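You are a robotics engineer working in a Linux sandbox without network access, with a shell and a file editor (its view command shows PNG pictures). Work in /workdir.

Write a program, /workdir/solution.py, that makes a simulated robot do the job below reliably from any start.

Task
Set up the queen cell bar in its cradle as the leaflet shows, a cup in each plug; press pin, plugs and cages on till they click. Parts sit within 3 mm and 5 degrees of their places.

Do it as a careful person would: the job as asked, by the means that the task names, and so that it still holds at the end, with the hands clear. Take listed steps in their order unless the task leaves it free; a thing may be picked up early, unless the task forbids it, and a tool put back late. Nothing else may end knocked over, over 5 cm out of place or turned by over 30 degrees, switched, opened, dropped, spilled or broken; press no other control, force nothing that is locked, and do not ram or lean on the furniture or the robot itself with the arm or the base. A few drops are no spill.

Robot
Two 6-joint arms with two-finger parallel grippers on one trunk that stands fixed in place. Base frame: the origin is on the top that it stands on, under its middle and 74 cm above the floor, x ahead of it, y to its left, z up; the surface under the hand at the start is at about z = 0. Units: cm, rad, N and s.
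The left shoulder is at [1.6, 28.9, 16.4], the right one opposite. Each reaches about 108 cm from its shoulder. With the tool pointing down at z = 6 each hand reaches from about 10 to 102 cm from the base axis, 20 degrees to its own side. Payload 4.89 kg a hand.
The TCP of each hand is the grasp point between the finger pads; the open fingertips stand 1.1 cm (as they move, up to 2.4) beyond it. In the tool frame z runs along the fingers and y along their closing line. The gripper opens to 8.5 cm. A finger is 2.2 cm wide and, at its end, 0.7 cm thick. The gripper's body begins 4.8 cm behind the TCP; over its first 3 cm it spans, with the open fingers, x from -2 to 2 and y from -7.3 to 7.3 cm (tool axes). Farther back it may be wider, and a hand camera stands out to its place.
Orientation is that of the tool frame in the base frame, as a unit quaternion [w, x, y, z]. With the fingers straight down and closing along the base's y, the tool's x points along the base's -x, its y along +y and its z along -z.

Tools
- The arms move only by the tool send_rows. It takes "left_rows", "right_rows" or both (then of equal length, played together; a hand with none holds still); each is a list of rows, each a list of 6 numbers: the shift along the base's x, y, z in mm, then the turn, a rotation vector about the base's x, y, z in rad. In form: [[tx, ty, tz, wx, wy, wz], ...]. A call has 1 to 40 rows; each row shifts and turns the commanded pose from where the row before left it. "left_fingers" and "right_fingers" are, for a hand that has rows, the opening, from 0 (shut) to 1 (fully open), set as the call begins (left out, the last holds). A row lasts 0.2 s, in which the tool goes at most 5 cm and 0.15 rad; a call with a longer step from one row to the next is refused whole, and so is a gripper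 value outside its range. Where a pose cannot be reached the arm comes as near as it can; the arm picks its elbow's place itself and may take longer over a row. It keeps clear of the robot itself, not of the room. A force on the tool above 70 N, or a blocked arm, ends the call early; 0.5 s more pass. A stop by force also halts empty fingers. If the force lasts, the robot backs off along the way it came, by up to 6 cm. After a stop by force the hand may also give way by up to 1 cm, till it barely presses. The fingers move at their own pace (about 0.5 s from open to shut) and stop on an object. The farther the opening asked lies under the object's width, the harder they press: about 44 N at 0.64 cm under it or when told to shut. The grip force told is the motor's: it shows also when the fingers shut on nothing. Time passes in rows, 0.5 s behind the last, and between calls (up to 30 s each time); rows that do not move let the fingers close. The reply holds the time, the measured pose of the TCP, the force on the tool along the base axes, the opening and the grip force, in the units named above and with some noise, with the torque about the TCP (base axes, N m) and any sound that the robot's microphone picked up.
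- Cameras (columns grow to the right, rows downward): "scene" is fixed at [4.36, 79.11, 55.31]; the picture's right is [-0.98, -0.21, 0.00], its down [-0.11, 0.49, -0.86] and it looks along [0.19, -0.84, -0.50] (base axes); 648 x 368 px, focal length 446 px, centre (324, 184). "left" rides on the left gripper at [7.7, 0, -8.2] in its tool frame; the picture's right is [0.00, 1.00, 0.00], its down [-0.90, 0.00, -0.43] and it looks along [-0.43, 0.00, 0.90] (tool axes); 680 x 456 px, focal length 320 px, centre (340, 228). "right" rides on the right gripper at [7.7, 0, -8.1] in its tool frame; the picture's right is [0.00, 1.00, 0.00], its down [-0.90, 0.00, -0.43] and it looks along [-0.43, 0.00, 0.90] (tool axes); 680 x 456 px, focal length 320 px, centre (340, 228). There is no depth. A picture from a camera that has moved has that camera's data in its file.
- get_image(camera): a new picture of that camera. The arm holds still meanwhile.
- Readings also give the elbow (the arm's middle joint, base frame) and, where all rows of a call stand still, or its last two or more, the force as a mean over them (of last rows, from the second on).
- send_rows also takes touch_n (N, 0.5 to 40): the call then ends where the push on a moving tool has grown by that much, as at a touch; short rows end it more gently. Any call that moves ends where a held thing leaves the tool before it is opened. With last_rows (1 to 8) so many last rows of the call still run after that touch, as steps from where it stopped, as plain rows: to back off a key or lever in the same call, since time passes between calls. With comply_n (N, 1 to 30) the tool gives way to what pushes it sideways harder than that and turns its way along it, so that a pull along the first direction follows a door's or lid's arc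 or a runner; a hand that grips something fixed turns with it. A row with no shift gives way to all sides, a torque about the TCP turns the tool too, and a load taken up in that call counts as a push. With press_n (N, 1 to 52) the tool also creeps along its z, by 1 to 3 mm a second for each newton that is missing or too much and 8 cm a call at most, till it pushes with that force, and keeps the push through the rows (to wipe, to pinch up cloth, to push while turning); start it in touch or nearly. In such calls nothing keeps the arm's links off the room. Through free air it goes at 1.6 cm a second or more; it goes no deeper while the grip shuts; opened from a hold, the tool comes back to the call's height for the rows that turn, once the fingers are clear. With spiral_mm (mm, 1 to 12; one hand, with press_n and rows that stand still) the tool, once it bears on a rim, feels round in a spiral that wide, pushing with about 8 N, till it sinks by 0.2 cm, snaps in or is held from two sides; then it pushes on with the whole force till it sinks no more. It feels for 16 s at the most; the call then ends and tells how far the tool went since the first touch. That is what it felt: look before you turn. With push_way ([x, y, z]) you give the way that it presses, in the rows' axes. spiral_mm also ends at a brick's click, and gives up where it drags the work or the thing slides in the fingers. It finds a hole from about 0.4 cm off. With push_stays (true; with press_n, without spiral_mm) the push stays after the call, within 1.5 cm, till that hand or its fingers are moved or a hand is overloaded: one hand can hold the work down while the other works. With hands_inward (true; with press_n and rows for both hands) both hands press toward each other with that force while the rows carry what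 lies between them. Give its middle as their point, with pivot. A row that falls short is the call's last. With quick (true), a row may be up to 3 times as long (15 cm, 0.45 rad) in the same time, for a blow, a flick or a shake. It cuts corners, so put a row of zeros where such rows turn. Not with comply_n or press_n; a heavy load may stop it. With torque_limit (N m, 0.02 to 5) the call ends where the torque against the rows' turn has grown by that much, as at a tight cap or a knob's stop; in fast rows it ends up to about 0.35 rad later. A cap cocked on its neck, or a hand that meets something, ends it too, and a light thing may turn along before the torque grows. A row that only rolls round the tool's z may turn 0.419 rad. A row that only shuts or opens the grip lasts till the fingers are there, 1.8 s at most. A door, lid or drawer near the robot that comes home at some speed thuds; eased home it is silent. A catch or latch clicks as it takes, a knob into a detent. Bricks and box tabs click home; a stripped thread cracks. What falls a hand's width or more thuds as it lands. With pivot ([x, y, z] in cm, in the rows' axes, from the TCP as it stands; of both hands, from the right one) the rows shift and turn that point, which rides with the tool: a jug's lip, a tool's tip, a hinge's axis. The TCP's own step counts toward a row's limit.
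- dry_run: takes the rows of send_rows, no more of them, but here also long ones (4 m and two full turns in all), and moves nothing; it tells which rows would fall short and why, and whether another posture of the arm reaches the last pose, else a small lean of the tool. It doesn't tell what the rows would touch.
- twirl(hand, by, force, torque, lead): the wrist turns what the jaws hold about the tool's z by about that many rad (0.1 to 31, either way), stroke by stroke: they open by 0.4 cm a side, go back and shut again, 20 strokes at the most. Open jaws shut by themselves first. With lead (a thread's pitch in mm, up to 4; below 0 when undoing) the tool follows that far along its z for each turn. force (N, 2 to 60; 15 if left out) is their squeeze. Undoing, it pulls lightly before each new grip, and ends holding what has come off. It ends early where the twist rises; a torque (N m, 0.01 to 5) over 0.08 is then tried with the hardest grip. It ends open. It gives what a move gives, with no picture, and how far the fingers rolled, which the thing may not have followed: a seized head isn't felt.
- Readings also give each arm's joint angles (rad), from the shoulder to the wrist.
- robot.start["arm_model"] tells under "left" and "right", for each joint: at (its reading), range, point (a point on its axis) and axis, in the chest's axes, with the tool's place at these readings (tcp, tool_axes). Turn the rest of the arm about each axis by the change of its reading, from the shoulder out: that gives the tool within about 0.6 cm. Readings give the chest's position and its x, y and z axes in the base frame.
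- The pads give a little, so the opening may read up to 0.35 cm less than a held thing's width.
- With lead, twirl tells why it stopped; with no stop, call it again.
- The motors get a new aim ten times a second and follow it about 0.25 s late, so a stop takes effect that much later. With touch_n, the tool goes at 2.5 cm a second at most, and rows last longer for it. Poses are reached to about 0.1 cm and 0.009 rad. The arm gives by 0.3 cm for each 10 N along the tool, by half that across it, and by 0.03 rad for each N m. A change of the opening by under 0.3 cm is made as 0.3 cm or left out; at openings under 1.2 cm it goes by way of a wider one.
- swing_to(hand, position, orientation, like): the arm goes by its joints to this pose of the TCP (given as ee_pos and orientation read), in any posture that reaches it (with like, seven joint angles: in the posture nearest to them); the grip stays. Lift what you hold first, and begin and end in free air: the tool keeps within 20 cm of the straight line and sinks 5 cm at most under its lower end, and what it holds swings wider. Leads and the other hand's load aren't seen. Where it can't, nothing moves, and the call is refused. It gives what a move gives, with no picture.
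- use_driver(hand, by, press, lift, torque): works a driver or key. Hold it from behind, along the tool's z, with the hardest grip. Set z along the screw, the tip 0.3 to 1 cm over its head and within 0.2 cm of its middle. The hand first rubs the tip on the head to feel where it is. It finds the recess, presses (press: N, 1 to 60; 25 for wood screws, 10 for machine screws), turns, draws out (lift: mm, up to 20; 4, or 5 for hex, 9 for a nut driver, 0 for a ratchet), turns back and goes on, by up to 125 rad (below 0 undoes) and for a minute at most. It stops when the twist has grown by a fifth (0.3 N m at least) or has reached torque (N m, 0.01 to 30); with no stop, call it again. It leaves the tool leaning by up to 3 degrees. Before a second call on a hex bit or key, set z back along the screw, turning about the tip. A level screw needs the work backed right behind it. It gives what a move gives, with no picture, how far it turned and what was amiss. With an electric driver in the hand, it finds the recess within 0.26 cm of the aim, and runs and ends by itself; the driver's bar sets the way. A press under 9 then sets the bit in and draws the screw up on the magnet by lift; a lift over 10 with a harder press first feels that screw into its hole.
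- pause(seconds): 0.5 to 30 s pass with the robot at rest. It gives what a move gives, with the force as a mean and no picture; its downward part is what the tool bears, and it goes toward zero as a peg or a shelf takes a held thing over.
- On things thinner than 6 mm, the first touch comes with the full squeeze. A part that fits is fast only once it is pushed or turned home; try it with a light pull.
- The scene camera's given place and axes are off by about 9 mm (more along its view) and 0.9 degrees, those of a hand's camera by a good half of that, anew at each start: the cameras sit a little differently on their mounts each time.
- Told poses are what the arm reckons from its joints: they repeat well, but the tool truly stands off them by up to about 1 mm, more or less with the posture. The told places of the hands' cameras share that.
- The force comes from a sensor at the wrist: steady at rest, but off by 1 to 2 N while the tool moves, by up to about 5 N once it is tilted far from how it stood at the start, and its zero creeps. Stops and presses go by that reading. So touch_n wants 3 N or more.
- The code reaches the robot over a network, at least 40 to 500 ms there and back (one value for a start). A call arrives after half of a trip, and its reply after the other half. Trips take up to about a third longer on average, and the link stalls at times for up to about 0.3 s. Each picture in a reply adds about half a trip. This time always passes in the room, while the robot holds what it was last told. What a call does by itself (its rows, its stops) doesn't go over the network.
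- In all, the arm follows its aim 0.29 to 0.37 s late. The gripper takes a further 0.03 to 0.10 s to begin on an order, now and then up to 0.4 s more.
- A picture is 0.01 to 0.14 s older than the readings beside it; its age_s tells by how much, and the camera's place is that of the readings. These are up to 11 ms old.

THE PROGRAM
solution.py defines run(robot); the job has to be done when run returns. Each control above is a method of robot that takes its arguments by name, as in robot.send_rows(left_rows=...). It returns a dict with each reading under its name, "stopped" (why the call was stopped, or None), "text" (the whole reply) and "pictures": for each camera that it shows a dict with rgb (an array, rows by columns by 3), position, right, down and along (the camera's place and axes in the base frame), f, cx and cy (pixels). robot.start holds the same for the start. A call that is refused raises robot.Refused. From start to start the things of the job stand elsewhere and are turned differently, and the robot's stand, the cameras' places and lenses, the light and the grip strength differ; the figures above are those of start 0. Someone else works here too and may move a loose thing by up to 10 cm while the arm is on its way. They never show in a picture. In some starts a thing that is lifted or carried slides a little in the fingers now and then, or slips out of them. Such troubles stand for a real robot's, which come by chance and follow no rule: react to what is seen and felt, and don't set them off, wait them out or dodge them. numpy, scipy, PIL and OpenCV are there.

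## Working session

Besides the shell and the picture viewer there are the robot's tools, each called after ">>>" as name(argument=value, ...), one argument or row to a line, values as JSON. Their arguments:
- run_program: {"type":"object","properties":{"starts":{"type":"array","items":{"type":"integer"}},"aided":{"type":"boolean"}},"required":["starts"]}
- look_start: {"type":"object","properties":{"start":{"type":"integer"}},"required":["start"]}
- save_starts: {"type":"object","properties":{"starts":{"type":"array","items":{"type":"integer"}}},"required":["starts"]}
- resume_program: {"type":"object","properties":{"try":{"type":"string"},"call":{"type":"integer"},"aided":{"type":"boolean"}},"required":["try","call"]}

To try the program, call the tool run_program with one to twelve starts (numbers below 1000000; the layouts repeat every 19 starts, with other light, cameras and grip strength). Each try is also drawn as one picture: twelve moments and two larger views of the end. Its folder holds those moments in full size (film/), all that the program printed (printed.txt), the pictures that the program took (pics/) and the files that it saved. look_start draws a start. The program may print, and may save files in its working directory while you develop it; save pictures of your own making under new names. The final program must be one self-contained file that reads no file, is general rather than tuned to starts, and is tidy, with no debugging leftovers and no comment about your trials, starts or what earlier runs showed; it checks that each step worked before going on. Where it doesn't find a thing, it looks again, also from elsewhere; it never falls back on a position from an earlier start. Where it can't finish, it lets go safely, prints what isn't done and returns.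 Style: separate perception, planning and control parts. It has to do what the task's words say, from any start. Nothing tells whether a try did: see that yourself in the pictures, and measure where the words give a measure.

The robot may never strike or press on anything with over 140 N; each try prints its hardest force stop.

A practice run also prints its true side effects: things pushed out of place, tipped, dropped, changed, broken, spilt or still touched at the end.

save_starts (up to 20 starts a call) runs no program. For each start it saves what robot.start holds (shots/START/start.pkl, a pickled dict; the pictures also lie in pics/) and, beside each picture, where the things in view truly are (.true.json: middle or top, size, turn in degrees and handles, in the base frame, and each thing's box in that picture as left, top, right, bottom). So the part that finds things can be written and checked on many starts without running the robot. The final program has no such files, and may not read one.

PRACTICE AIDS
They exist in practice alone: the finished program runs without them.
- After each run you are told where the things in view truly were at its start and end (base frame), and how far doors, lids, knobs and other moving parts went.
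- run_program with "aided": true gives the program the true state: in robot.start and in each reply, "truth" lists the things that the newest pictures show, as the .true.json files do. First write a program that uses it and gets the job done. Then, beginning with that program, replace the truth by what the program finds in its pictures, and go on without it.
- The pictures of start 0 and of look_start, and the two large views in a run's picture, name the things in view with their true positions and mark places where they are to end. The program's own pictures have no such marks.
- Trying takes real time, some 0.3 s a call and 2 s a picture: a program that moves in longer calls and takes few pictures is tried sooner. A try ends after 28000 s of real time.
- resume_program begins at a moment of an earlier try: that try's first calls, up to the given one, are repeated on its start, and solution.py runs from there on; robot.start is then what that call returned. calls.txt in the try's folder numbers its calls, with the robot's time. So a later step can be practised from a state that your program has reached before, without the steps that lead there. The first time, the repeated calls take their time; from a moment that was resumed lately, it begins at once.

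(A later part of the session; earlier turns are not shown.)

```bash
cd /workdir && ls && diff -r src_032 src; wc -l src/*.py
```

```text
__pycache__
build.py
cal0.npy
core.py
core0.py
dev.py
devlib.py
e1.py
e2.py
e3.py
ed.py
exp_bar.py
exp_close.py
exp_drop.py
exp_mast.py
exp_parts.py
exp_roll.py
exp_survey.py
exp_tight.py
fit_cradle.py
fit_cradle2.py
fit_dims.py
fit_fing.py
fit_parts.py
inject.py
lg.sh
lib0.py
lib1.py
mont.py
p26.py
p27.py
p28.py
p29.py
p30.py
p31.py
p32.py
pics
rec.py
runs
rv.py
seg.sh
shots
sm.py
solution.py
src
src_024
src_025
src_027
src_028
src_032
st.py
start0
t1.py
t10.py
t11.py
t12.py
t13.py
t14.py
t15.py
t16.py
t17.py
t18.py
t19.py
t2.py
t20.py
t21.py
t22.py
t23.py
t24.py
t25.py
t26.py
t27.py
t28.py
t29.py
t3.py
t30.py
t31.py
t32.py
t33.py
t34.py
t35.py
t36.py
t37.py
t38.py
t39.py
t4.py
t40.py
t41.py
t42.py
t5.py
t6.py
t7.py
t7b.py
t8.py
t9.py
v
diff -r src_032/a_head.py src/a_head.py
272a273,275
> MAST_FOOT = Shape("mast's foot", boxes=[((-13, -2.8, 8.8), (7.6, 2.8, 10.8))],
>                   cylinders=[(0, 5.0, 0, 5), (0, 3.8, 5, 9)]).surface_points(0.5)
> ARM_FOOT = Shape("arm's foot", cylinders=[(0, 7.8, 0, 3), (0, 7.2, 3, 11)]).surface_points(0.5)
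diff -r src_032/d_kin.py src/d_kin.py
14a15
>         self.foot = np.array([(*base[:2], z, 7.6) for z in (2.4, 9.4)])  # as spheres
50c51
<             "column": capsule(root - 14 * UP, root, 7.6, 3),
---
>             "column": capsule(root, root, 7.6, 1),
63c64
<         """The whole arm with its hand at one pose."""
---
>         """The arm above its foot, with its hand, at one pose."""
diff -r src_032/e_plan.py src/e_plan.py
21c21
<     MAST = np.array([(-0.15 * z, 0, z, 6.0) for z in range(2, 70, 4)])
---
>     MAST = np.array([(-0.15 * z, 0, z, min(z / 4, 6.0)) for z in range(12, 70, 3)])
27c27,28
<         self.tree = cKDTree(obstacles, leafsize=32, balanced_tree=False)
---
>         feet = [ARM_FOOT + arm.base * (1, side, 0) for side in (1, -1)]
>         self.tree = cKDTree(np.vstack([obstacles, MAST_FOOT, *feet]), leafsize=32, balanced_tree=False)
diff -r src_032/g_ctrl.py src/g_ctrl.py
205c205,206
<         return View(picture, self.camera, self.pose, self.opening, np.vstack([links, other.spheres]))
---
>         spheres = np.vstack([links, other.spheres, self.model.foot, other.model.foot])
>         return View(picture, self.camera, self.pose, self.opening, spheres)
   382 src/a_head.py
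   227 src/b_view.py
   237 src/c_find.py
   122 src/c_locate.py
   186 src/c_stray.py
   157 src/c_world.py
    88 src/d_kin.py
   137 src/e_plan.py
   332 src/f_grasp.py
   206 src/g_ctrl.py
   474 src/h_job.py
  2548 total
```

```bash
cd /workdir && cat src/d_kin.py src/e_plan.py src/f_grasp.py
```

```text
# =============================================================================
# Planning
# =============================================================================

class Kinematics:
    """Closed-form model of one arm, elbow up.  The left arm mirrors the right one."""

    UPPER, FORE, OFFSET, WRIST, TOOL = 42.5, 39.22, 13.4, 10.0, 24.2

    def __init__(self, model, chest):
        base = np.add(model["point"][0], chest)
        self.base = base
        self.foot = np.array([(*base[:2], z, 7.6) for z in (2.4, 9.4)])  # as spheres
        self.mirror = np.array([1.0, -np.sign(base[1]), 1.0])
        limits = np.delete(np.array(model["range"]), 2, axis=0)
        self.low, self.high = limits[:, 0] + 0.06, limits[:, 1] - 0.06
        self.low[2] = 0.3

    def solve(self, p, R):
        """Joint angles for rows of poses, whether they exist, and the arm's spheres by link."""
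        base = self.base * self.mirror
        x, z = R[:, :, 0] * self.mirror, R[:, :, 2] * self.mirror
        centre = p * self.mirror - self.TOOL * z
        d = centre - base
        radius = np.hypot(d[:, 0], d[:, 1])
        q1 = np.arctan2(d[:, 1], d[:, 0]) - np.arcsin(np.minimum(self.OFFSET / radius, 1))
        out = np.column_stack([np.cos(q1), np.sin(q1), 0 * q1])
        side = np.cross(UP, out)
        link = unit(np.cross(z, side))
        wrist = centre - self.WRIST * link - self.OFFSET * side
        ahead, height = ((wrist - base) * out).sum(1), wrist[:, 2] - base[2]
        bend = (ahead ** 2 + height ** 2 - self.UPPER ** 2 - self.FORE ** 2) / (2 * self.UPPER * self.FORE)
        q3 = np.arccos(np.clip(bend, -1, 1))
        q2 = np.arctan2(ahead, height) - np.arctan2(self.FORE * np.sin(q3), self.UPPER + self.FORE * np.cos(q3))
        q4 = q2 + q3 + np.arctan2(link[:, 2], (link * out).sum(1))
        q5 = np.arccos(np.clip((z * side).sum(1), -1, 1))
        q6 = np.arctan2((np.cross(x, link) * z).sum(1), -(link * x).sum(1))
        q = np.column_stack([q1, q2, q3, q4, q5, q6])
        exists = (radius > self.OFFSET + 2) & (np.abs(bend) < 1) & (np.sin(q5) > 0.25)
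        exists &= ((q > self.low) & (q < self.high)).all(1)
        elbow = base + self.UPPER * (np.sin(q2)[:, None] * out + np.cos(q2)[:, None] * UP)
        root = base + 0 * out

        def capsule(a, b, size, count):
            points = np.linspace(a, b, count, axis=1) * self.mirror
            return np.concatenate([points, np.full(points.shape[:2] + (1,), size)], axis=2)

        links = {
            "column": capsule(root, root, 7.6, 1),
            "shoulder": capsule(root + 4 * side, root + 15.5 * side, 6.4, 4),
            "upper": capsule(root + 13.8 * side, elbow + 13.8 * side, 5.3, 11),
            "elbow": capsule(elbow + 15.5 * side, elbow + 0.7 * side, 6.4, 4),
            "fore": capsule(elbow + 0.7 * side, wrist + 0.7 * side, 4.6, 12),
            "wrist": np.concatenate([capsule(wrist - side, wrist + 13.4 * side, 4.6, 5),
                                     capsule(centre - 7 * link, centre + link, 4.4, 3),
                                     capsule(centre - 2.5 * z, centre + 8 * z, 4.4, 4)], axis=1),
            "cuff": capsule(wrist + 0.7 * side, wrist + 0.7 * side, 7.2, 1),
        }
        return q, exists, links

    def spheres(self, pose, opening):
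        """The arm above its foot, with its hand, at one pose."""
        p, R = stacked([pose])
        hand = carried(np.vstack(hand_spheres(opening)), p, R)
        return np.concatenate([*self.solve(p, R)[2].values(), hand], axis=1)[0]

    def pose_at(self, q1, q2, q3):
        """The tool's pose, pointing down, at these angles of the first three joints."""
        out = heading(q1)
        ahead = self.UPPER * np.sin(q2) + self.FORE * np.sin(q2 + q3) + self.WRIST
        height = self.UPPER * np.cos(q2) + self.FORE * np.cos(q2 + q3) - self.TOOL
        p = self.base + (ahead * out + self.OFFSET * np.cross(UP, out) + height * UP) * self.mirror
        return Pose(p, tool_axes(q1 * self.mirror[1]))


def gap_between(a, b):
    """Least distance, for each pose, between spheres a (poses, n, 4) and b (poses or 1, m, 4)."""
    u, v = a[..., :3], b[..., :3]
    square = (u ** 2).sum(2)[:, :, None] + (v ** 2).sum(2)[:, None] - 2 * u @ v.transpose(0, 2, 1)
    return (np.sqrt(square.clip(0)) - a[:, :, None, 3] - b[:, None, :, 3]).min((1, 2))


def carried(spheres, p, R):
    """Spheres of the tool frame in the base frame, for rows of poses."""
    centres = np.einsum("nij,mj->nmi", R, spheres[:, :3]) + p[:, None]
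    return np.concatenate([centres, np.broadcast_to(spheres[:, 3:], centres.shape[:2] + (1,))], axis=2)


def coordinates(pose):
    """A tool pose as x, y, z, yaw, tilt, roll; paths are straight lines in these."""
    return np.r_[pose.p, tool_angles(pose.R)]


def poses_along(rows):
    return rows[:, :3], Rotation.from_euler("ZYX", rows[:, 3:]).as_matrix() @ TOOL_DOWN


def divided(a, b, shift, angle):
    """Even steps from a to b, both included, none longer than this shift and angle."""
    count = max(np.linalg.norm(b[:3] - a[:3]) / shift, np.linalg.norm(b[3:] - a[3:]) / angle)
    return np.linspace(a, b, int(count) + 2)


class Clearance:
    """Tells how much room one arm has among the obstacles and beside the other arm."""

    MAST = np.array([(-0.15 * z, 0, z, min(z / 4, 6.0)) for z in range(12, 70, 3)])
    FAR = 1.6

    def __init__(self, arm, other_spheres, obstacles):
        self.arm = arm
        self.others = np.vstack([other_spheres, self.MAST])[None]
        feet = [ARM_FOOT + arm.base * (1, side, 0) for side in (1, -1)]
        self.tree = cKDTree(np.vstack([obstacles, MAST_FOOT, *feet]), leafsize=32, balanced_tree=False)

    def from_things(self, spheres, margin, over_table=0.0):
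        distance = self.tree.query(spheres[..., :3], distance_upper_bound=spheres[..., 3].max() + margin + self.FAR)[0]
        return (np.minimum(distance, spheres[..., 2] + over_table) - spheres[..., 3]).min(1) - margin

    def measure(self, p, R, opening, load=None, is_aloft=True):
        """For rows of poses: spare room to the things, spare room to the robot, joint angles.

        A load that is not aloft may touch the things.
        """
        q, exists, links = self.arm.solve(p, R)
        room, body = np.full(len(p), -np.inf), np.full(len(p), -np.inf)
        if not exists.any():
            return room, body, q
        p, R, links = p[exists], R[exists], {name: spheres[exists] for name, spheres in links.items()}

        def joined(*names):
            return np.concatenate([links[name] for name in names], axis=1)

        pads, hand = (carried(spheres, p, R) for spheres in hand_spheres(opening))
        spare = [self.from_things(pads, 0.2, 1.1), self.from_things(hand[:, hand[0, :, 3] < 3], 0.6),
                 self.from_things(hand[:, hand[0, :, 3] >= 3], 0.6),
                 self.from_things(joined("wrist", "fore"), 2.0), self.from_things(links["cuff"], 2.0)]
        spare.append(np.where((pads[..., 2] - pads[..., 3]).min(1) < -0.1, -1.0, self.FAR))
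        hand = np.concatenate([hand, pads[:, ::6]], axis=1)
        moving = np.concatenate([hand, joined("wrist", "fore", "elbow", "upper")], axis=1)
        gaps = [gap_between(hand, joined("column", "shoulder", "upper")) - 2.5,
                gap_between(hand, links["fore"]) - 2.0,
                gap_between(links["wrist"], joined("column", "shoulder")) - 3.0,
                gap_between(moving, self.others) - 2.5]
        if load is not None:
            load = carried(load, p, R)
            spare += [self.from_things(load, 0.0)] if is_aloft else []
            gaps += [gap_between(load, joined("shoulder", "upper", "fore")) - 2.8,
                     gap_between(load, links["column"]) - 1.0, gap_between(load, self.others) - 1.5]
        room[exists], body[exists] = np.min(spare, axis=0).clip(max=self.FAR), np.min(gaps, axis=0)
        return room, body, q

    def along(self, poses, opening, load=None):
        """Least spare room, to the things and to the robot, over some poses."""
        room, body, _ = self.measure(*stacked(poses), opening, load)
        return room.min(), body.min()


class Router:
    """Finds a free way between two tool poses as a list of corners."""

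    WANTED_ROOM = 1.2

    def __init__(self, clearance, opening, load=None):
        self.clearance, self.opening, self.load = clearance, opening, load

    def routes(self, start, goal):
        """Yields free routes, the plainest first."""
        room, body, q = self.clearance.measure(*stacked([start, goal]), self.opening, self.load)
        if body[1] < -0.7:
            return
        room, body = np.nan_to_num([room, body], neginf=0.0)  # the hand may stand at the very edge of its range
        a, b = coordinates(start), coordinates(goal)
        sign = self.clearance.arm.mirror[1]
        expected = a[3] + sign * ((q[1, 0] - q[1, 5]) - (q[0, 0] - q[0, 5]))
        b[3] = expected + wrap(b[3] - expected)
        for route in self.candidates(a, b):
            if self.is_free(route, room, min(0.0, body.min() - 0.05)):
                yield route

    def candidates(self, a, b):
        def raised(corner, z, upright=False):
            return np.r_[corner[:2], max(z, corner[2]), corner[3], corner[4:] * (not upright)]

        yield [a, b]
        top = max(a[2], b[2])
        for z in top + np.array([0, 3, 7, 12, 20]):
            yield [a, raised(a, z), raised(b, z), b]
        for z in (max(top, 20), 36):
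            yield [a, raised(a, z), raised(a, z, True), raised(b, z, True), raised(b, z), b]
        random = np.random.default_rng(0)
        base = self.clearance.arm.base

        def near(corner):
            via = corner + np.r_[random.normal(0, 5, 3), random.normal(0, 0.3, 2), 0]
            via[:2] += random.uniform(-8, 16) * unit(corner[:2] - base[:2])
            via[2] = np.clip(via[2] + random.uniform(0, 20), 12, 50)
            via[4:] *= random.uniform(0, 1)
            return via

        for attempt in range(180):
            vias = [near(a), near(b)]
            if attempt % 3 == 0:
                vias = [vias[attempt // 3 % 2]]
            elif attempt % 3 == 1:
                vias.insert(1, near(np.r_[40, base[1] / 2, 20, (a[3:] + b[3:]) / 2]))
            yield [a, raised(a, a[2] + attempt % 2 * 4), *vias, raised(b, b[2] + attempt % 2 * 4), b]

    def is_free(self, route, end_rooms, least_body):
        rows = np.vstack([divided(a, b, 1.5, 0.08) for a, b in zip(route, route[1:])])
        p, R = poses_along(rows)
        q, exists, _ = self.clearance.arm.solve(p, R)
        if not exists[1:].all() or np.abs(np.diff(q, axis=0)).max() > 0.5:
            return False
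        steps = np.abs(np.diff(rows, axis=0)) @ [1, 1, 1, 10, 10, 10]
        way = np.r_[0, np.cumsum(steps)]
        wanted = np.minimum(np.minimum(end_rooms[0] + 0.1 * way, end_rooms[1] + 0.1 * (way[-1] - way)) - 0.1,
                            self.WANTED_ROOM)
        for some in (slice(3, None, 6), slice(1, None)):
            room, body, _ = self.clearance.measure(p[some], R[some], self.opening, self.load)
            if (room < wanted[some]).any() or (body < least_body).any():
                return False
        return True


@dataclass(eq=False)
class Grip:
    """How the hand holds a thing: the tool's pose in the thing's frame."""

    tool: Pose
    width: float
    merit: float = 0.0

    def load(self, shape):
        """The held thing's spheres in the tool frame."""
        return Thing(shape, self.tool.inverse()).spheres


def grip_at(tip, axes, width, merit):
    return Grip(Pose(np.asarray(tip, float) - fingertip(width) * axes[:, 2], axes), width, merit)


def side_grips(part, slant, stances, lowest, shallow, cramped):
    """Grips at a slant from the part's axis: the one whose pads cover most of its band, or if cramped those round it.

    The pads stay over the part's z = lowest, and shallow cm over the table in each of the stances.
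    """
    axes = tool_axes(0, slant)
    tips = np.array(offsets(x=np.arange(-1.5, 1.5, 0.03), z=np.arange(-1, part.length + 1, 0.04)))[:, :3]
    pad = tips[:, None] + [x * axes[:, 0] - z * axes[:, 2] for x in (-PAD_HALF_WIDTH, PAD_HALF_WIDTH) for z in (0, 3)]
    over_table = {UPRIGHT: pad[..., 2], INVERTED: part.length - pad[..., 2],
                  LYING: part.radius + (1 if slant >= 0 else -1) * pad[..., 0]}
    allowed = np.all([over_table[stance].min(1) >= shallow for stance in stances], axis=0)
    allowed &= pad[..., 2].min(1) >= lowest
    band = (np.arange(*part.band, 0.05)[:, None] * UP - tips[allowed, None]) @ axes
    depth = np.minimum(PAD_HALF_WIDTH - np.abs(band[..., 0]), np.minimum(-band[..., 2], 3 + band[..., 2]))
    covered = 0.05 * ((depth + 0.1) / 0.4).clip(0, 1).sum(1)
    tips, covered = tips[allowed][covered > 0.3], covered[covered > 0.3]
    if not len(tips):
        return []
    off_middle = np.linalg.norm(tips - 0.8 * axes[:, 2] - max(lowest + 1.4, part.length / 2) * UP, axis=1)
    chosen = [(covered.clip(max=1.8) - 0.02 * off_middle).argmax()]
    if cramped:
        ways = [np.array([np.cos(a), 0, np.sin(a)]) for a in np.arange(8) * np.pi / 4]
        aims = [tips[chosen[0]] + reach * part.length * way for way in ways for reach in (0.25, 0.5)]
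        for aim in aims:
            nearest = np.linalg.norm(tips - aim, axis=1).argmin()
            if np.linalg.norm(tips[chosen] - tips[nearest], axis=1).min() > 0.15 * part.length:
                chosen.append(nearest)
    return [grip_at(tips[i], axes, part.width, 0.7 * np.log(min(covered[i], 1.5))) for i in chosen[cramped:]]


def end_grips(part, cramped):
    """Grips on both ends of a lying part: from above, or if cramped also off centre or leaning about its axis."""
    ways = [(0.0, height, shift) for height in (0.15, part.radius - 0.3)
            for shift in ((0.8, -0.8) if cramped else (0,))]
    ways += [(lean, 0.15, 0) for lean in (0.45, -0.45, 0.8, -0.8) if cramped]
    grips = []
    for (lean, height, shift), side in itertools.product(ways, (1, -1)):
        spin = turn(UP * lean)
        depth = (part.radius - height) / (np.cos(lean) + abs(np.sin(lean)))
        tip = spin @ (depth, shift + np.sign(lean) * (PAD_HALF_WIDTH - depth), part.length / 2)
        grips.append(grip_at(tip, spin @ np.column_stack([(0, side, 0), (0, 0, side), (1, 0, 0)]), part.length,
                             -1.0 - height / 3))
    return grips


def bar_grips(stance, cramped):
    """Grips across the bar from above.  A bar that is to be tipped over is held near its top only."""
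    rings, gaps = [(x, 0.08 * abs(x)) for x in BAR.RINGS], [(x, 0.08 * abs(x)) for x in (0, 6.5, -6.5, 12.3, -12.3)]
    if stance == UPRIGHT:
        heights = [(0.55, rings + gaps), (1.1, rings)] if cramped else [(BAR.floor, rings + gaps[:3])]
        return [grip_at((x, 0, z + PAD_HALF_WIDTH * abs(np.sin(tilt))), tool_axes(0, tilt), BAR.width,
                        -cost - 1.5 * abs(tilt))
                for z, spots in heights for x, cost in spots for tilt in (0, 0.3, -0.3, 0.6, -0.6)]
    width, spots, z = (1.0, gaps, 1.4 + 0.4 * cramped) if stance == LYING else (BAR.width, rings + gaps, 1.33)
    back = BAR.resting(stance, 0, 0).inverse()
    return [Grip(back @ grip_at((x, 0, z), tool_axes(yaw), width, 0).tool, width, -cost)
            for x, cost in spots for yaw in (0, np.pi)]


@functools.cache
def grips_for(shape, stances, to_seat, cramped):
    """The grips in which a thing can be taken from, and set down in, the given stances."""
    if shape is BAR:
        return bar_grips(stances[0], cramped)
    grips, lowest = [], shape.floor if to_seat else -np.inf
    for degrees, shallow in itertools.product([*range(-165, 181, 15), 55, 65, 70], (0.1, 1.15)):
        leans = [{UPRIGHT: abs(degrees), LYING: abs(90 - abs(degrees)), INVERTED: 180 - abs(degrees)}[stance]
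                 for stance in stances + (UPRIGHT,) * to_seat]
        if max(leans) <= 75 and (shallow < 1 or shape is CAGE and LYING in stances):
            for grip in side_grips(shape, np.radians(degrees), stances, lowest, shallow, cramped):
                grip.merit -= 0.3 * np.sum(np.radians(leans) ** 2) + 0.3 * (degrees < 0) * to_seat + 0.3 * (shallow > 1)
                grips.append(grip)
    return grips + (end_grips(shape, cramped) if set(stances) == {LYING} and not to_seat else [])


def stand_off(tool, distance):
    """Back from a grasp, on a line from which the camera sees between the fingers."""
    closing = tool.R[:, 1]
    return tool.shifted(distance * (-tool.axis if tool.R[2, 0] > 0 else unit(UP - closing * closing[2])))


def viewpoint(point, distance, yaw, tilt):
    """The tool pose at which the camera looks at a point from this distance, clear of the fingers."""
    axes = tool_axes(yaw, tilt)
    return Pose(point - axes @ CAMERA_MOUNT.apply(np.array([0, -2, distance])), axes)


def from_above():
    """Rows of yaw, tilt and cost for viewpoints over a place."""
    return [(yaw, tilt, abs(tilt - 0.445)) for yaw in np.arange(12) * np.pi / 6 for tilt in (0.445, 0.15, 0.75)]


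def aslant(bearing):
    """Rows of yaw, tilt and cost for viewpoints from which the camera looks down toward a bearing."""
    return [(bearing + swing + back, tilt, abs(swing) + cost) for swing in (0, 0.3, -0.3)
            for back, tilt, cost in ((0, -0.15, 0.1), (0, 0.05, 0.4), (np.pi, 1.05, 0), (np.pi, 0.9, 0.2))]


@dataclass(eq=False)
class Stop:
    """One end of a transfer: the thing's pose, turned about its own axis as it suits the arm."""

    pose: Pose
    opening: float
    merit: float


@dataclass(eq=False)
class Transfer:
    arm: str
    thing: Thing
    grip: Grip
    pick: Stop
    place: Stop
    to_seat: bool

    @property
    def merit(self):
        return self.grip.merit + self.pick.merit + self.place.merit


class Planner:
    """Chooses arm and grip so that a thing can be both taken and put where it belongs."""

    STAND_OFF = 6.0
    LIFT = 3.0
    LEAST_ROOM = -0.25
    GOOD_MERIT = 1.0

    def __init__(self, models, resting_spheres, bench):
        self.models, self.resting_spheres, self.bench = models, resting_spheres, bench
        self.shunned = []  # tool poses at which something went wrong

    def clearance(self, arm, without=None, seat=None):
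        """Room for one arm while the other rests.  What lies under a seat is left out: the grips keep over it."""
        points = self.bench.obstacles(without)
        if seat is not None:
            under = points[:, 2] < seat.pose.p[2] + seat.shape.short + seat.shape.floor
            points = points[~(under & (np.linalg.norm(points[:, :2] - seat.pose.p[:2], axis=1) < 3))]
        other = next(spheres for name, spheres in self.resting_spheres.items() if name != arm)
        return Clearance(self.models[arm], other, points)

    def clearance_at(self, arm, thing):
        """Room for taking a thing, which may be perched on its seat."""
        return self.clearance(arm, thing, thing if self.bench.seat_under(thing) else None)

    def best_stop(self, clearance, shape, poses, grip):
        """Of some poses of a thing, the one at which the hand has most room to hold it, come and go; or None."""
        best = None
        for slack, cost in ((1.3, 0.0), (0.6, 0.25)):
            opening = min(grip.width + slack, FULL_OPENING)
            tools = [pose @ grip.tool for pose in poses]
            room, body, q = clearance.measure(*stacked(tools), opening)
            usable = np.flatnonzero((room > self.LEAST_ROOM) & (body > 0))
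            if not len(usable):
                continue
            ways = [[stand_off(tools[i], d) for d in (1.5, 3.5, self.STAND_OFF)]
                    + [tools[i].shifted(z * UP) for z in (1.5, self.LIFT)] for i in usable]
            rooms, bodies, joints = clearance.measure(*stacked(sum(ways, [])), opening)
            elbow = joints[:, 2].reshape(len(usable), -1).min(1)
            lifted = clearance.measure(*stacked([way[-1] for way in ways]), opening, grip.load(shape), False)[1]
            room = np.minimum(room[usable], rooms.reshape(len(usable), -1).min(1))
            body = np.min([body[usable], bodies.reshape(len(usable), -1).min(1), lifted], axis=0)
            merit = (room.clip(max=1.0) + 5 * room.clip(max=0.1) + 0.15 * body.clip(max=3) - cost
                     - 0.03 * q[usable, 5] ** 2 - 0.3 * np.cos(q[usable, 4]) ** 2 - 2 * (0.6 - elbow).clip(0))
            merit -= [1.5 * sum(tools[i].is_near(pose, 1.5, 0.4) for pose in self.shunned) for i in usable]
            merit[(room < self.LEAST_ROOM) | (body < 0)] = -np.inf
            i = merit.argmax()
            if merit[i] > (best.merit if best else -np.inf):
                best = Stop(poses[usable[i]], opening, merit[i])
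            if best and room[i] > 0.7:
                break
        return best

    @staticmethod
    def spun(shape, pose):
        """The poses in which a thing looks as it does in this one."""
        count = 2 if shape is BAR or Thing(shape, pose).stance == LYING else 24
        return [pose @ level_pose(0, 0, 0, 2 * np.pi * i / count) for i in range(count)]

    def transfers(self, thing, targets, to_seat, without=None, cramped=False):
        """All feasible ways to bring a thing to one of the target poses, the best first."""
        shape = thing.shape
        put = Thing(shape, targets[0])
        stances = (thing.stance, put.stance) if put.is_on_table else (thing.stance,)
        places = [pose.shifted(to_seat * shape.short * UP) for target in targets for pose in self.spun(shape, target)]
        found = []
        for arm in self.models:
            at_pick = self.clearance_at(arm, without or thing)
            at_place = self.clearance(arm, without or thing, put if to_seat else None)
            for grip in sorted(grips_for(shape, stances, to_seat, cramped), key=lambda grip: -grip.merit):
                if any(other.arm == arm and other.merit > grip.merit + 3.6 for other in found):
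                    break
                pick = self.best_stop(at_pick, shape, self.spun(shape, thing.pose), grip)
                place = pick and self.best_stop(at_place, shape, places, grip)
                if place:
                    found.append(Transfer(arm, thing, grip, pick, place, to_seat))
        return sorted(found, key=lambda transfer: -transfer.merit)

    def free_spots(self, shape, stance, without=None):
        """Resting poses in the open, on the near side of the bench, the roomiest first."""
        points = self.bench.obstacles(without)
        tree = cKDTree(np.vstack([points[:, :2], *(model.base[:2] for model in self.models.values())]))
        spots = np.array(offsets(x=np.arange(16, 52, 2.0), y=np.arange(-36, 37, 2.0)))[:, :2]
        yaws = [0.0] if shape is not BAR and stance != LYING else np.arange(8) * np.pi / 4
        outlines = np.array([shape.resting(stance, 0, 0, yaw).apply(shape.spheres[:, :3])[:, :2] for yaw in yaws])
        room = tree.query(spots[:, None, None] + outlines)[0].min(2)
        merit = room.clip(max=8) - 0.04 * np.abs(spots - (30, 0)).sum(1)[:, None]
        poses = []
        while len(poses) < 3 * len(yaws) and merit.max() > 2:
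            i = merit.max(1).argmax()
            poses += [shape.resting(stance, *spots[i], yaw) for yaw, spare in zip(yaws, room[i]) if spare > 3]
            merit[np.linalg.norm(spots - spots[i], axis=1) < 12] = 0
        return poses

    def relocation(self, thing, seat):
        """A move to the open table from where the thing can go to its seat, and the lesser merit of the two moves."""
        shape, options = thing.shape, [(-np.inf, None)]
        for stance in [stance for stance in shape.stances if stance != INVERTED]:
            onward = [(ways[0].merit, pose) for pose in self.free_spots(shape, stance, thing)
                      if (ways := self.transfers(Thing(shape, pose), [seat], True, thing))]
            merits = sorted((merit for merit, _ in onward), reverse=True)
            for cramped, merit in itertools.product((False, True), merits[:1] + merits[::-7][::-1]):
                if max(option[0] for option in options) < min(merit - 0.2, self.GOOD_MERIT if cramped else np.inf):
                    spots = [pose for other, pose in onward if other >= merit]
                    ways = self.transfers(thing, spots, False, None, cramped)
                    options += [(min(merit, way.merit), way) for way in ways]
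        return max(options, key=lambda option: option[0])

    def turning(self, thing, seat):
        """A move that lays a thing on the open table, so turned that a relocation can follow; or None."""
        for pose in self.free_spots(thing.shape, LYING) if thing.shape is not BAR else ():
            if (way := self.plain_move(thing, [pose])) and self.relocation(Thing(thing.shape, pose), seat)[1]:
                return way
        return None

    def plain_move(self, thing, targets):
        """The best way to bring a thing to one of some poses on the table, or None."""
        for cramped in (False, True):
            if targets and (ways := self.transfers(thing, targets, False, None, cramped)):
                return ways[0]
        return None

    def putting_aside(self, thing):
        """A move to the open table, in the stance that the thing is in if it can rest so."""
        stances = sorted(thing.shape.stances, key=lambda stance: abs(stance - thing.stance))
        return first(self.plain_move(thing, self.free_spots(thing.shape, stance, thing)) for stance in stances[:2])

    def clearing(self, thing):
        """A move to the open table of a neighbour that hems a thing in, or None."""
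        gaps = {other: gap_between(thing.spheres[None], other.spheres[None])[0]
                for other in self.bench.loose if other is not thing}
        return first(map(self.putting_aside, sorted((other for other in gaps if gaps[other] < 7), key=gaps.get)))

    def righting(self, thing):
        """A move after which an overturned thing lies a quarter turn nearer to upright.

        The bar is leant till it tips.  A small part is let go just over the table
        if the fingers have no room beside it.
        """
        if thing.shape is BAR:
            spots = self.free_spots(BAR, UPRIGHT, thing)
            roll = BAR.TIPPING[thing.stance]
            return self.plain_move(thing, [BAR.rolled(roll, *spot.p[:2], spot.yaw) for spot in spots])
        spots = self.free_spots(thing.shape, LYING, thing)
        return first(self.plain_move(thing, [spot.shifted(rise * UP) for spot in spots]) for rise in (0, 0.5, 1.0))

    def next_transfer(self, things, seat, busy_arm):
        """The best move toward filling a seat with one of some things, or None.  The arm that is out is preferred."""
        if all(thing.is_overturned for thing in things):
            return first(map(self.righting, things)) or first(map(self.clearing, things))
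        things = [thing for thing in things if not thing.is_overturned]
        ways = [way for thing in things for way in self.transfers(thing, [seat], True)]
        best = max(ways, key=lambda way: way.merit + 0.3 * (way.arm == busy_arm), default=None)
        if best and best.merit > self.GOOD_MERIT:
            return best
        for thing in things:
            merit, way = self.relocation(thing, seat)
            if merit > (best.merit + 0.8 if best else -np.inf):
                return way
        return best or first(self.turning(thing, seat) or self.clearing(thing) for thing in things)

    def way_to_table(self, arm, shape, grip):
        """Where a held thing can be set down, or None."""
        clearance = self.clearance(arm)
        for stance in shape.stances:
            poses = [pose for spot in self.free_spots(shape, stance) for pose in self.spun(shape, spot)]
            stop = self.best_stop(clearance, shape, poses, grip) if poses else None
            if stop:
                return stop
        return None

    def pressing_poses(self, thing, seat, busy_arm):
        """Pairs of arm and tool pose at which the shut fingertips lie on a seated part's top, the best first."""
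        tip = seat.p + (thing.shape.length + fingertip(0)) * UP
        poses = [Pose(tip, tool_axes(yaw)) for yaw in np.arange(12) * np.pi / 6]
        rows = []
        for arm in self.models:
            room, body, q = self.clearance(arm, thing).measure(*stacked(poses), 0.0)
            merit = room.clip(max=1) + 0.1 * body.clip(max=3) - 0.03 * q[:, 5] ** 2 + 0.5 * (arm == busy_arm)
            rows += [(merit[i], arm, poses[i]) for i in np.flatnonzero((room > self.LEAST_ROOM) & (body > 0))]
        return [row[1:] for row in sorted(rows, key=lambda row: -row[0])[:4]]

    def viewpoints(self, point, distance, angles, opening):
        """Rows of merit, arm and tool pose for looking at a point, given rows of yaw, tilt and cost."""
        poses = [viewpoint(point, distance, yaw, tilt) for yaw, tilt, _ in angles]
        rows = []
        for arm in self.models:
            room, body, q = self.clearance(arm).measure(*stacked(poses), opening)
            merit = 0.4 * room + 0.1 * body.clip(max=3) - 0.03 * q[:, 5] ** 2
            rows += [(merit[i] - angles[i][2], arm, poses[i])
                     for i in np.flatnonzero((room > 1.2) & (body > 0.3))]
        return rows
```

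```bash
cd /workdir && cat src/g_ctrl.py; cat exp_tight.py; cat t41.py t42.py
```

```text
# =============================================================================
# Control
# =============================================================================

class Setback(Exception):
    """A step did not go as planned; the job looks again and tries anew."""


class Unfinished(Exception):
    """The job cannot be carried further."""


class Arm:
    """One arm with its hand and camera.  Both arms share the latest readings."""

    STILL = [0.0] * 6
    TAPS = [radius * heading(2 * np.pi * (i + 0.5) / count) for radius, count in ((0, 1), (0.17, 6), (0.33, 11))
            for i in range(count)]

    def __init__(self, robot, name, readings):
        self.robot, self.name, self.readings = robot, name, readings
        self.model = Kinematics(robot.start["arm_model"][name], robot.start["chest position"])
        self.rest_pose = self.model.pose_at(1.0, -0.3, 1.1)
        self.camera = Camera()
        self.clicked = False
        self.force_zero = 0.0

    @property
    def pose(self):
        w, x, y, z = self.readings[f"{self.name}_orientation"]
        return Pose(self.camera.lift + self.readings[f"{self.name}_ee_pos"],
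                    Rotation.from_quat([x, y, z, w]).as_matrix())

    @property
    def opening(self):
        return float(np.clip(self.readings[f"{self.name}_opening"], 0, FULL_OPENING))

    @property
    def spheres(self):
        return self.model.spheres(self.pose, self.opening)

    @property
    def is_resting(self):
        return np.linalg.norm(self.pose.p - self.rest_pose.p) < 2

    def send(self, rows, opening=None, **options):
        options[f"{self.name}_rows"] = np.array(rows, float).tolist()
        if opening is not None:
            options[f"{self.name}_fingers"] = float(np.clip(opening / FULL_OPENING, 0, 1))
        try:
            reply = self.robot.send_rows(**options)
        except self.robot.Refused as refusal:
            raise Setback(f"a move was refused ({refusal})") from refusal
        self.readings.update(reply)
        self.clicked |= any(sound in str(reply.get("heard")) for sound in ("snap", "click"))
        return reply

    @staticmethod
    def rows_through(steps):
        p, R = poses_along(steps)
        turns = Rotation.from_matrix(R[1:] @ R[:-1].transpose(0, 2, 1)).as_rotvec()
        return np.hstack([10 * np.diff(p, axis=0), turns])

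    def accepts(self, route):
        """Asks the robot whether it can follow a route that starts where the hand is."""
        for coarseness in (1, 1.5, 2.5, 4, 8):
            legs = [divided(a, b, 6 * coarseness, 0.25 * coarseness)[1:] for a, b in zip(route, route[1:])]
            rows = self.rows_through(np.vstack([route[0], *legs]))
            if len(rows) <= 40:
                break
        try:
            return "fall short" not in self.robot.dry_run(**{f"{self.name}_rows": rows.tolist()})["text"]
        except self.robot.Refused:
            return False

    def go(self, corner, yaw_now, pace, **options):
        """Moves straight to a corner of a route and comes to rest; tells whether it got there.

        pace is in cm a row.  yaw_now tells in which winding of the route's yaw the hand stands.
        """
        here = coordinates(self.pose)
        here[3] = yaw_now + wrap(here[3] - yaw_now)
        rows = [*self.rows_through(divided(here, corner, pace, 0.13)), self.STILL]
        for start in range(0, len(rows), 40):
            if self.send(rows[start:start + 40], **options)["stopped"]:
                return False
        return np.linalg.norm(self.pose.p - corner[:3]) < 0.6

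    def follow(self, route):
        for a, b in zip(route, route[1:]):
            if np.abs(b - a).max() > 1e-6 and not self.go(b, a[3], 4.0):
                raise Setback(f"the {self.name} arm fell short ({self.readings['stopped'] or 'no stop was told'})")

    def move(self, pose, pace=2.0, **options):
        """A short straight move; tells whether it got there."""
        corner = coordinates(pose)
        return self.go(corner, corner[3], pace, **options)

    def settle_at(self, pose):
        """Corrects what the servos leave over."""
        for _ in range(3):
            if self.pose.is_near(pose, 0.05, 0.007) or not self.move(pose):
                break

    def set_fingers(self, opening):
        if abs(opening - self.opening) > 0.05:
            self.send([self.STILL] * 3, opening)

    def holds(self, width, squeeze):
        return width - min(0.45, 0.6 * squeeze) < self.opening < width + 0.3

    def close_on(self, grasp, width, squeeze):
        """Feels its way from the stand-off to a grasp pose and shuts the fingers."""
        near = stand_off(grasp, 1.0)
        self.move(near, 0.5, touch_n=6)
        if self.pose.is_near(near, 0.3, 0.05):
            self.settle_at(near)
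            if self.move(grasp, 0.25, touch_n=5) and not self.pose.is_near(grasp, 0.06, 0.02):
                self.move(grasp, 0.25, touch_n=5)
        if not self.pose.is_near(grasp, 0.35, 0.05):
            raise Setback("the fingers met something on their way in")
        self.set_fingers(width - squeeze)
        if not self.holds(width, squeeze):
            raise Setback(f"the fingers shut to {self.opening:.2f} cm on what should be {width:.2f} cm wide")

    def tare(self):
        """Notes what the force sensor reads in free air."""
        self.force_zero = self.send([self.STILL] * 3)[f"{self.name}_ft_force"][2]

    def bear_down(self, force, rows=8, **options):
        """Pushes straight down; returns the level at which the hand ends."""
        self.send([self.STILL] * rows, press_n=max(1.0, force + self.force_zero), push_way=[0, 0, -1], **options)
        return self.pose.p[2]

    def tap(self, home, rim):
        """Hops over the rim's level to a spot and bears on it lightly; returns the level at which the hand ends."""
        self.move(self.pose.shifted((rim + 0.5 - self.pose.p[2]) * UP))
        self.move(home.shifted((rim + 0.5 - home.p[2]) * UP))
        self.move(home.shifted((rim - 0.3 - home.p[2]) * UP), 0.1, touch_n=3)
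        return self.bear_down(4)

    def tap_in(self, home, shape):
        """Finds a narrow seat by light taps round the aim, then presses; tells whether the thing went in."""
        if not shape.short and self.bear_down(shape.press) < home.p[2] + 0.25:
            return True
        rim = self.tap(home.shifted((0.45, 0, 0)), self.pose.p[2] + 0.1)
        for shift in self.TAPS:
            level = self.tap(home.shifted(shift), rim)
            rim = max(rim, level)
            if level < rim - 0.1 and self.bear_down(shape.press) < rim - 0.27:
                return True
        return False

    def spiral_in(self, home, shape):
        """Finds a seat by a spiral on its rim, then presses as hard as the grip bears; tells if the thing went in."""
        width, bearable = self.opening, max(6.0, shape.traction * self.readings[f"{self.name}_grasp_force"])
        for share, spiral in ((1.0, 3), (1.0, 0), (1.3, 5), (1.3, 0)):
            touch, force = self.pose, min(share * shape.press, bearable)
            height = touch.p[2] - home.p[2]
            if self.clicked or height < (-0.15 if shape.clicks else 0.1) or self.opening < width - 0.25:
                break
            if spiral and height > 0.35:
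                level = self.bear_down(force, 3, spiral_mm=spiral)
                if not self.clicked and level > touch.p[2] - 0.2:
                    self.move(touch)
            elif not spiral and height < 1.0:
                self.bear_down(force)
        return self.clicked or self.pose.p[2] < home.p[2] + 0.55

    def press_home(self, home, shape):
        """Lowers what it holds into its seat and presses; tells whether it is in far enough to be let go."""
        self.clicked = False
        self.tare()
        entry = home.shifted(1.15 * UP)
        if self.move(entry, 0.5, touch_n=4):
            self.settle_at(entry)
            self.move(home.shifted(-0.2 * UP), 0.15, touch_n=4)
        if self.pose.p[2] > home.p[2] + 1.9:
            return False
        return self.tap_in(home, shape) if shape.is_slender else self.spiral_in(home, shape)

    def press_on(self, home, forces):
        """Presses on a thing with the shut fingertips till it clicks; returns how far over the home pose they end."""
        self.clicked = False
        self.tare()
        self.move(home.shifted(1.5 * UP), 1.0, touch_n=4)
        self.move(home.shifted(-0.3 * UP), 0.2, touch_n=4)
        for force in forces:
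            if not self.clicked and self.pose.p[2] - home.p[2] < 0.75:
                self.bear_down(force)
        height = self.pose.p[2] - home.p[2]
        self.move(home.shifted(Planner.STAND_OFF * UP))
        return height

    def back_off(self, opening):
        """Lets go and draws the hand back."""
        self.set_fingers(opening)
        self.move(stand_off(self.pose, Planner.STAND_OFF))

    def view(self, other):
        links = np.concatenate(list(self.model.solve(*stacked([self.pose]))[2].values()), axis=1)[0]
        picture = self.robot.get_image(camera=self.name)["pictures"][self.name]
        spheres = np.vstack([links, other.spheres, self.model.foot, other.model.foot])
        return View(picture, self.camera, self.pose, self.opening, spheres)
# practice only: puts parts beside the mast and the arm feet, then does the job afresh
_whole=run
def run(robot):
    job=Job(robot); job.survey(); rng=np.random.default_rng(int(abs(robot.start['pictures']['scene']['position'][0])*1000))
    kinds=list(rng.permutation([0,0,1,2,3])); done=[]
    for C,r0,span in (((0,0),4.7,(-80,5)),((0,0),4.7,(30,80)),((6,-42),7.5,(-110,110)),((6,42),7.5,(-110,110))):
        shape=(CAGE,PIN,PLUG,CUP)[kinds.pop()]
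        for attempt in range(5):
            be=np.radians(rng.uniform(*span)); yw=rng.uniform(0,6.3); gap=rng.uniform(.3,1.8); d=20
            while True:
                t=Thing(shape,shape.resting(shape.stances[0],*(np.array(C)+d*heading(be)[:2]),yw))
                if np.linalg.norm(t.cloud[:,:2]-C,axis=1).min()<r0+gap: break
                d-=.1
            if t.cloud[:,0].min()<-2 or any(np.linalg.norm(o.middle-t.middle)<7 for o in job.bench.loose): continue
            L=[o for o in job.bench.loose_ones(shape) if o.middle[0]>16]
            w=L and job.planner.plain_move(min(L,key=lambda o:np.linalg.norm(o.middle-t.middle)),[t.pose])
            if not w: continue
            try: job.carry_out(w,None); print('PUT',shape.name,t.middle.round(1),'gap',round(gap,1),'yaw-bearing',round(np.degrees(wrap(yw-be))))
            except Setback as e: print('PUT failed',shape.name,t.middle.round(1),e); job.recover()
            break
    job.clear_hands()
    init=Job.__init__
    def again(j,r): init(j,r); j.arm.readings.update(job.arm.readings)
    Job.__init__=again; _whole(robot)
# where beside the mast and the arm bases can a part be taken at all?
from rv import *
R=Run('032_start500002'); b=R.bench(70); b.loose=[]; P=planner(b)
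def can(t):
    b.loose=[t]
    for arm in KIN:
        c=P.clearance_at(arm,t)
        for cr in (False,True):
            for g in grips_for(t.shape,(t.stance,t.stance),False,cr):
                if P.best_stop(c,t.shape,P.spun(t.shape,t.pose),g): return '#' if not cr else '+'
    return '.'
which=sys.argv[1]
C,r0,B=((0,0),4.6,range(-90,1,30)) if which=='mast' else ((6,-42),7.5,range(-120,121,40))
for shape,st,yaws,rad in ((CAGE,0,(90,45,0,-45),None),(PLUG,1,(0,),1.05),(PIN,0,(90,0),1)):
    for yw in yaws:
        out=[]
        for gap in (0.1,1.5,3):
            s=''
            for be in B:
                u=heading(np.radians(be)); d=20
                while True:
                    t=Thing(shape,shape.resting(st,C[0]+d*u[0],C[1]+d*u[1],np.radians(be+yw)))
                    if np.linalg.norm(t.cloud[:,:2]-C,axis=1).min()<r0+gap: break
                    d-=.1
                s+=can(t)
            out.append(s)
        print(shape.name,yw,*out,flush=True)
from rv import *
for d,n in (('032_start500002',70),('029_start62',56)):
    R=Run(d); b=R.bench(n); P=planner(b); t=time.process_time()
    L=[x for x in b.loose_ones(CAGE) if x.middle[0]<9]
    w=P.next_transfer(L,b.open_seats(CAGE)[0],'right')
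    print(d,[x.middle for x in L],round(time.process_time()-t),w and (w.arm,w.to_seat,w.merit,w.pick.merit,w.grip.width,np.degrees(tool_angles((w.pick.pose@w.grip.tool).R)).round()))
```

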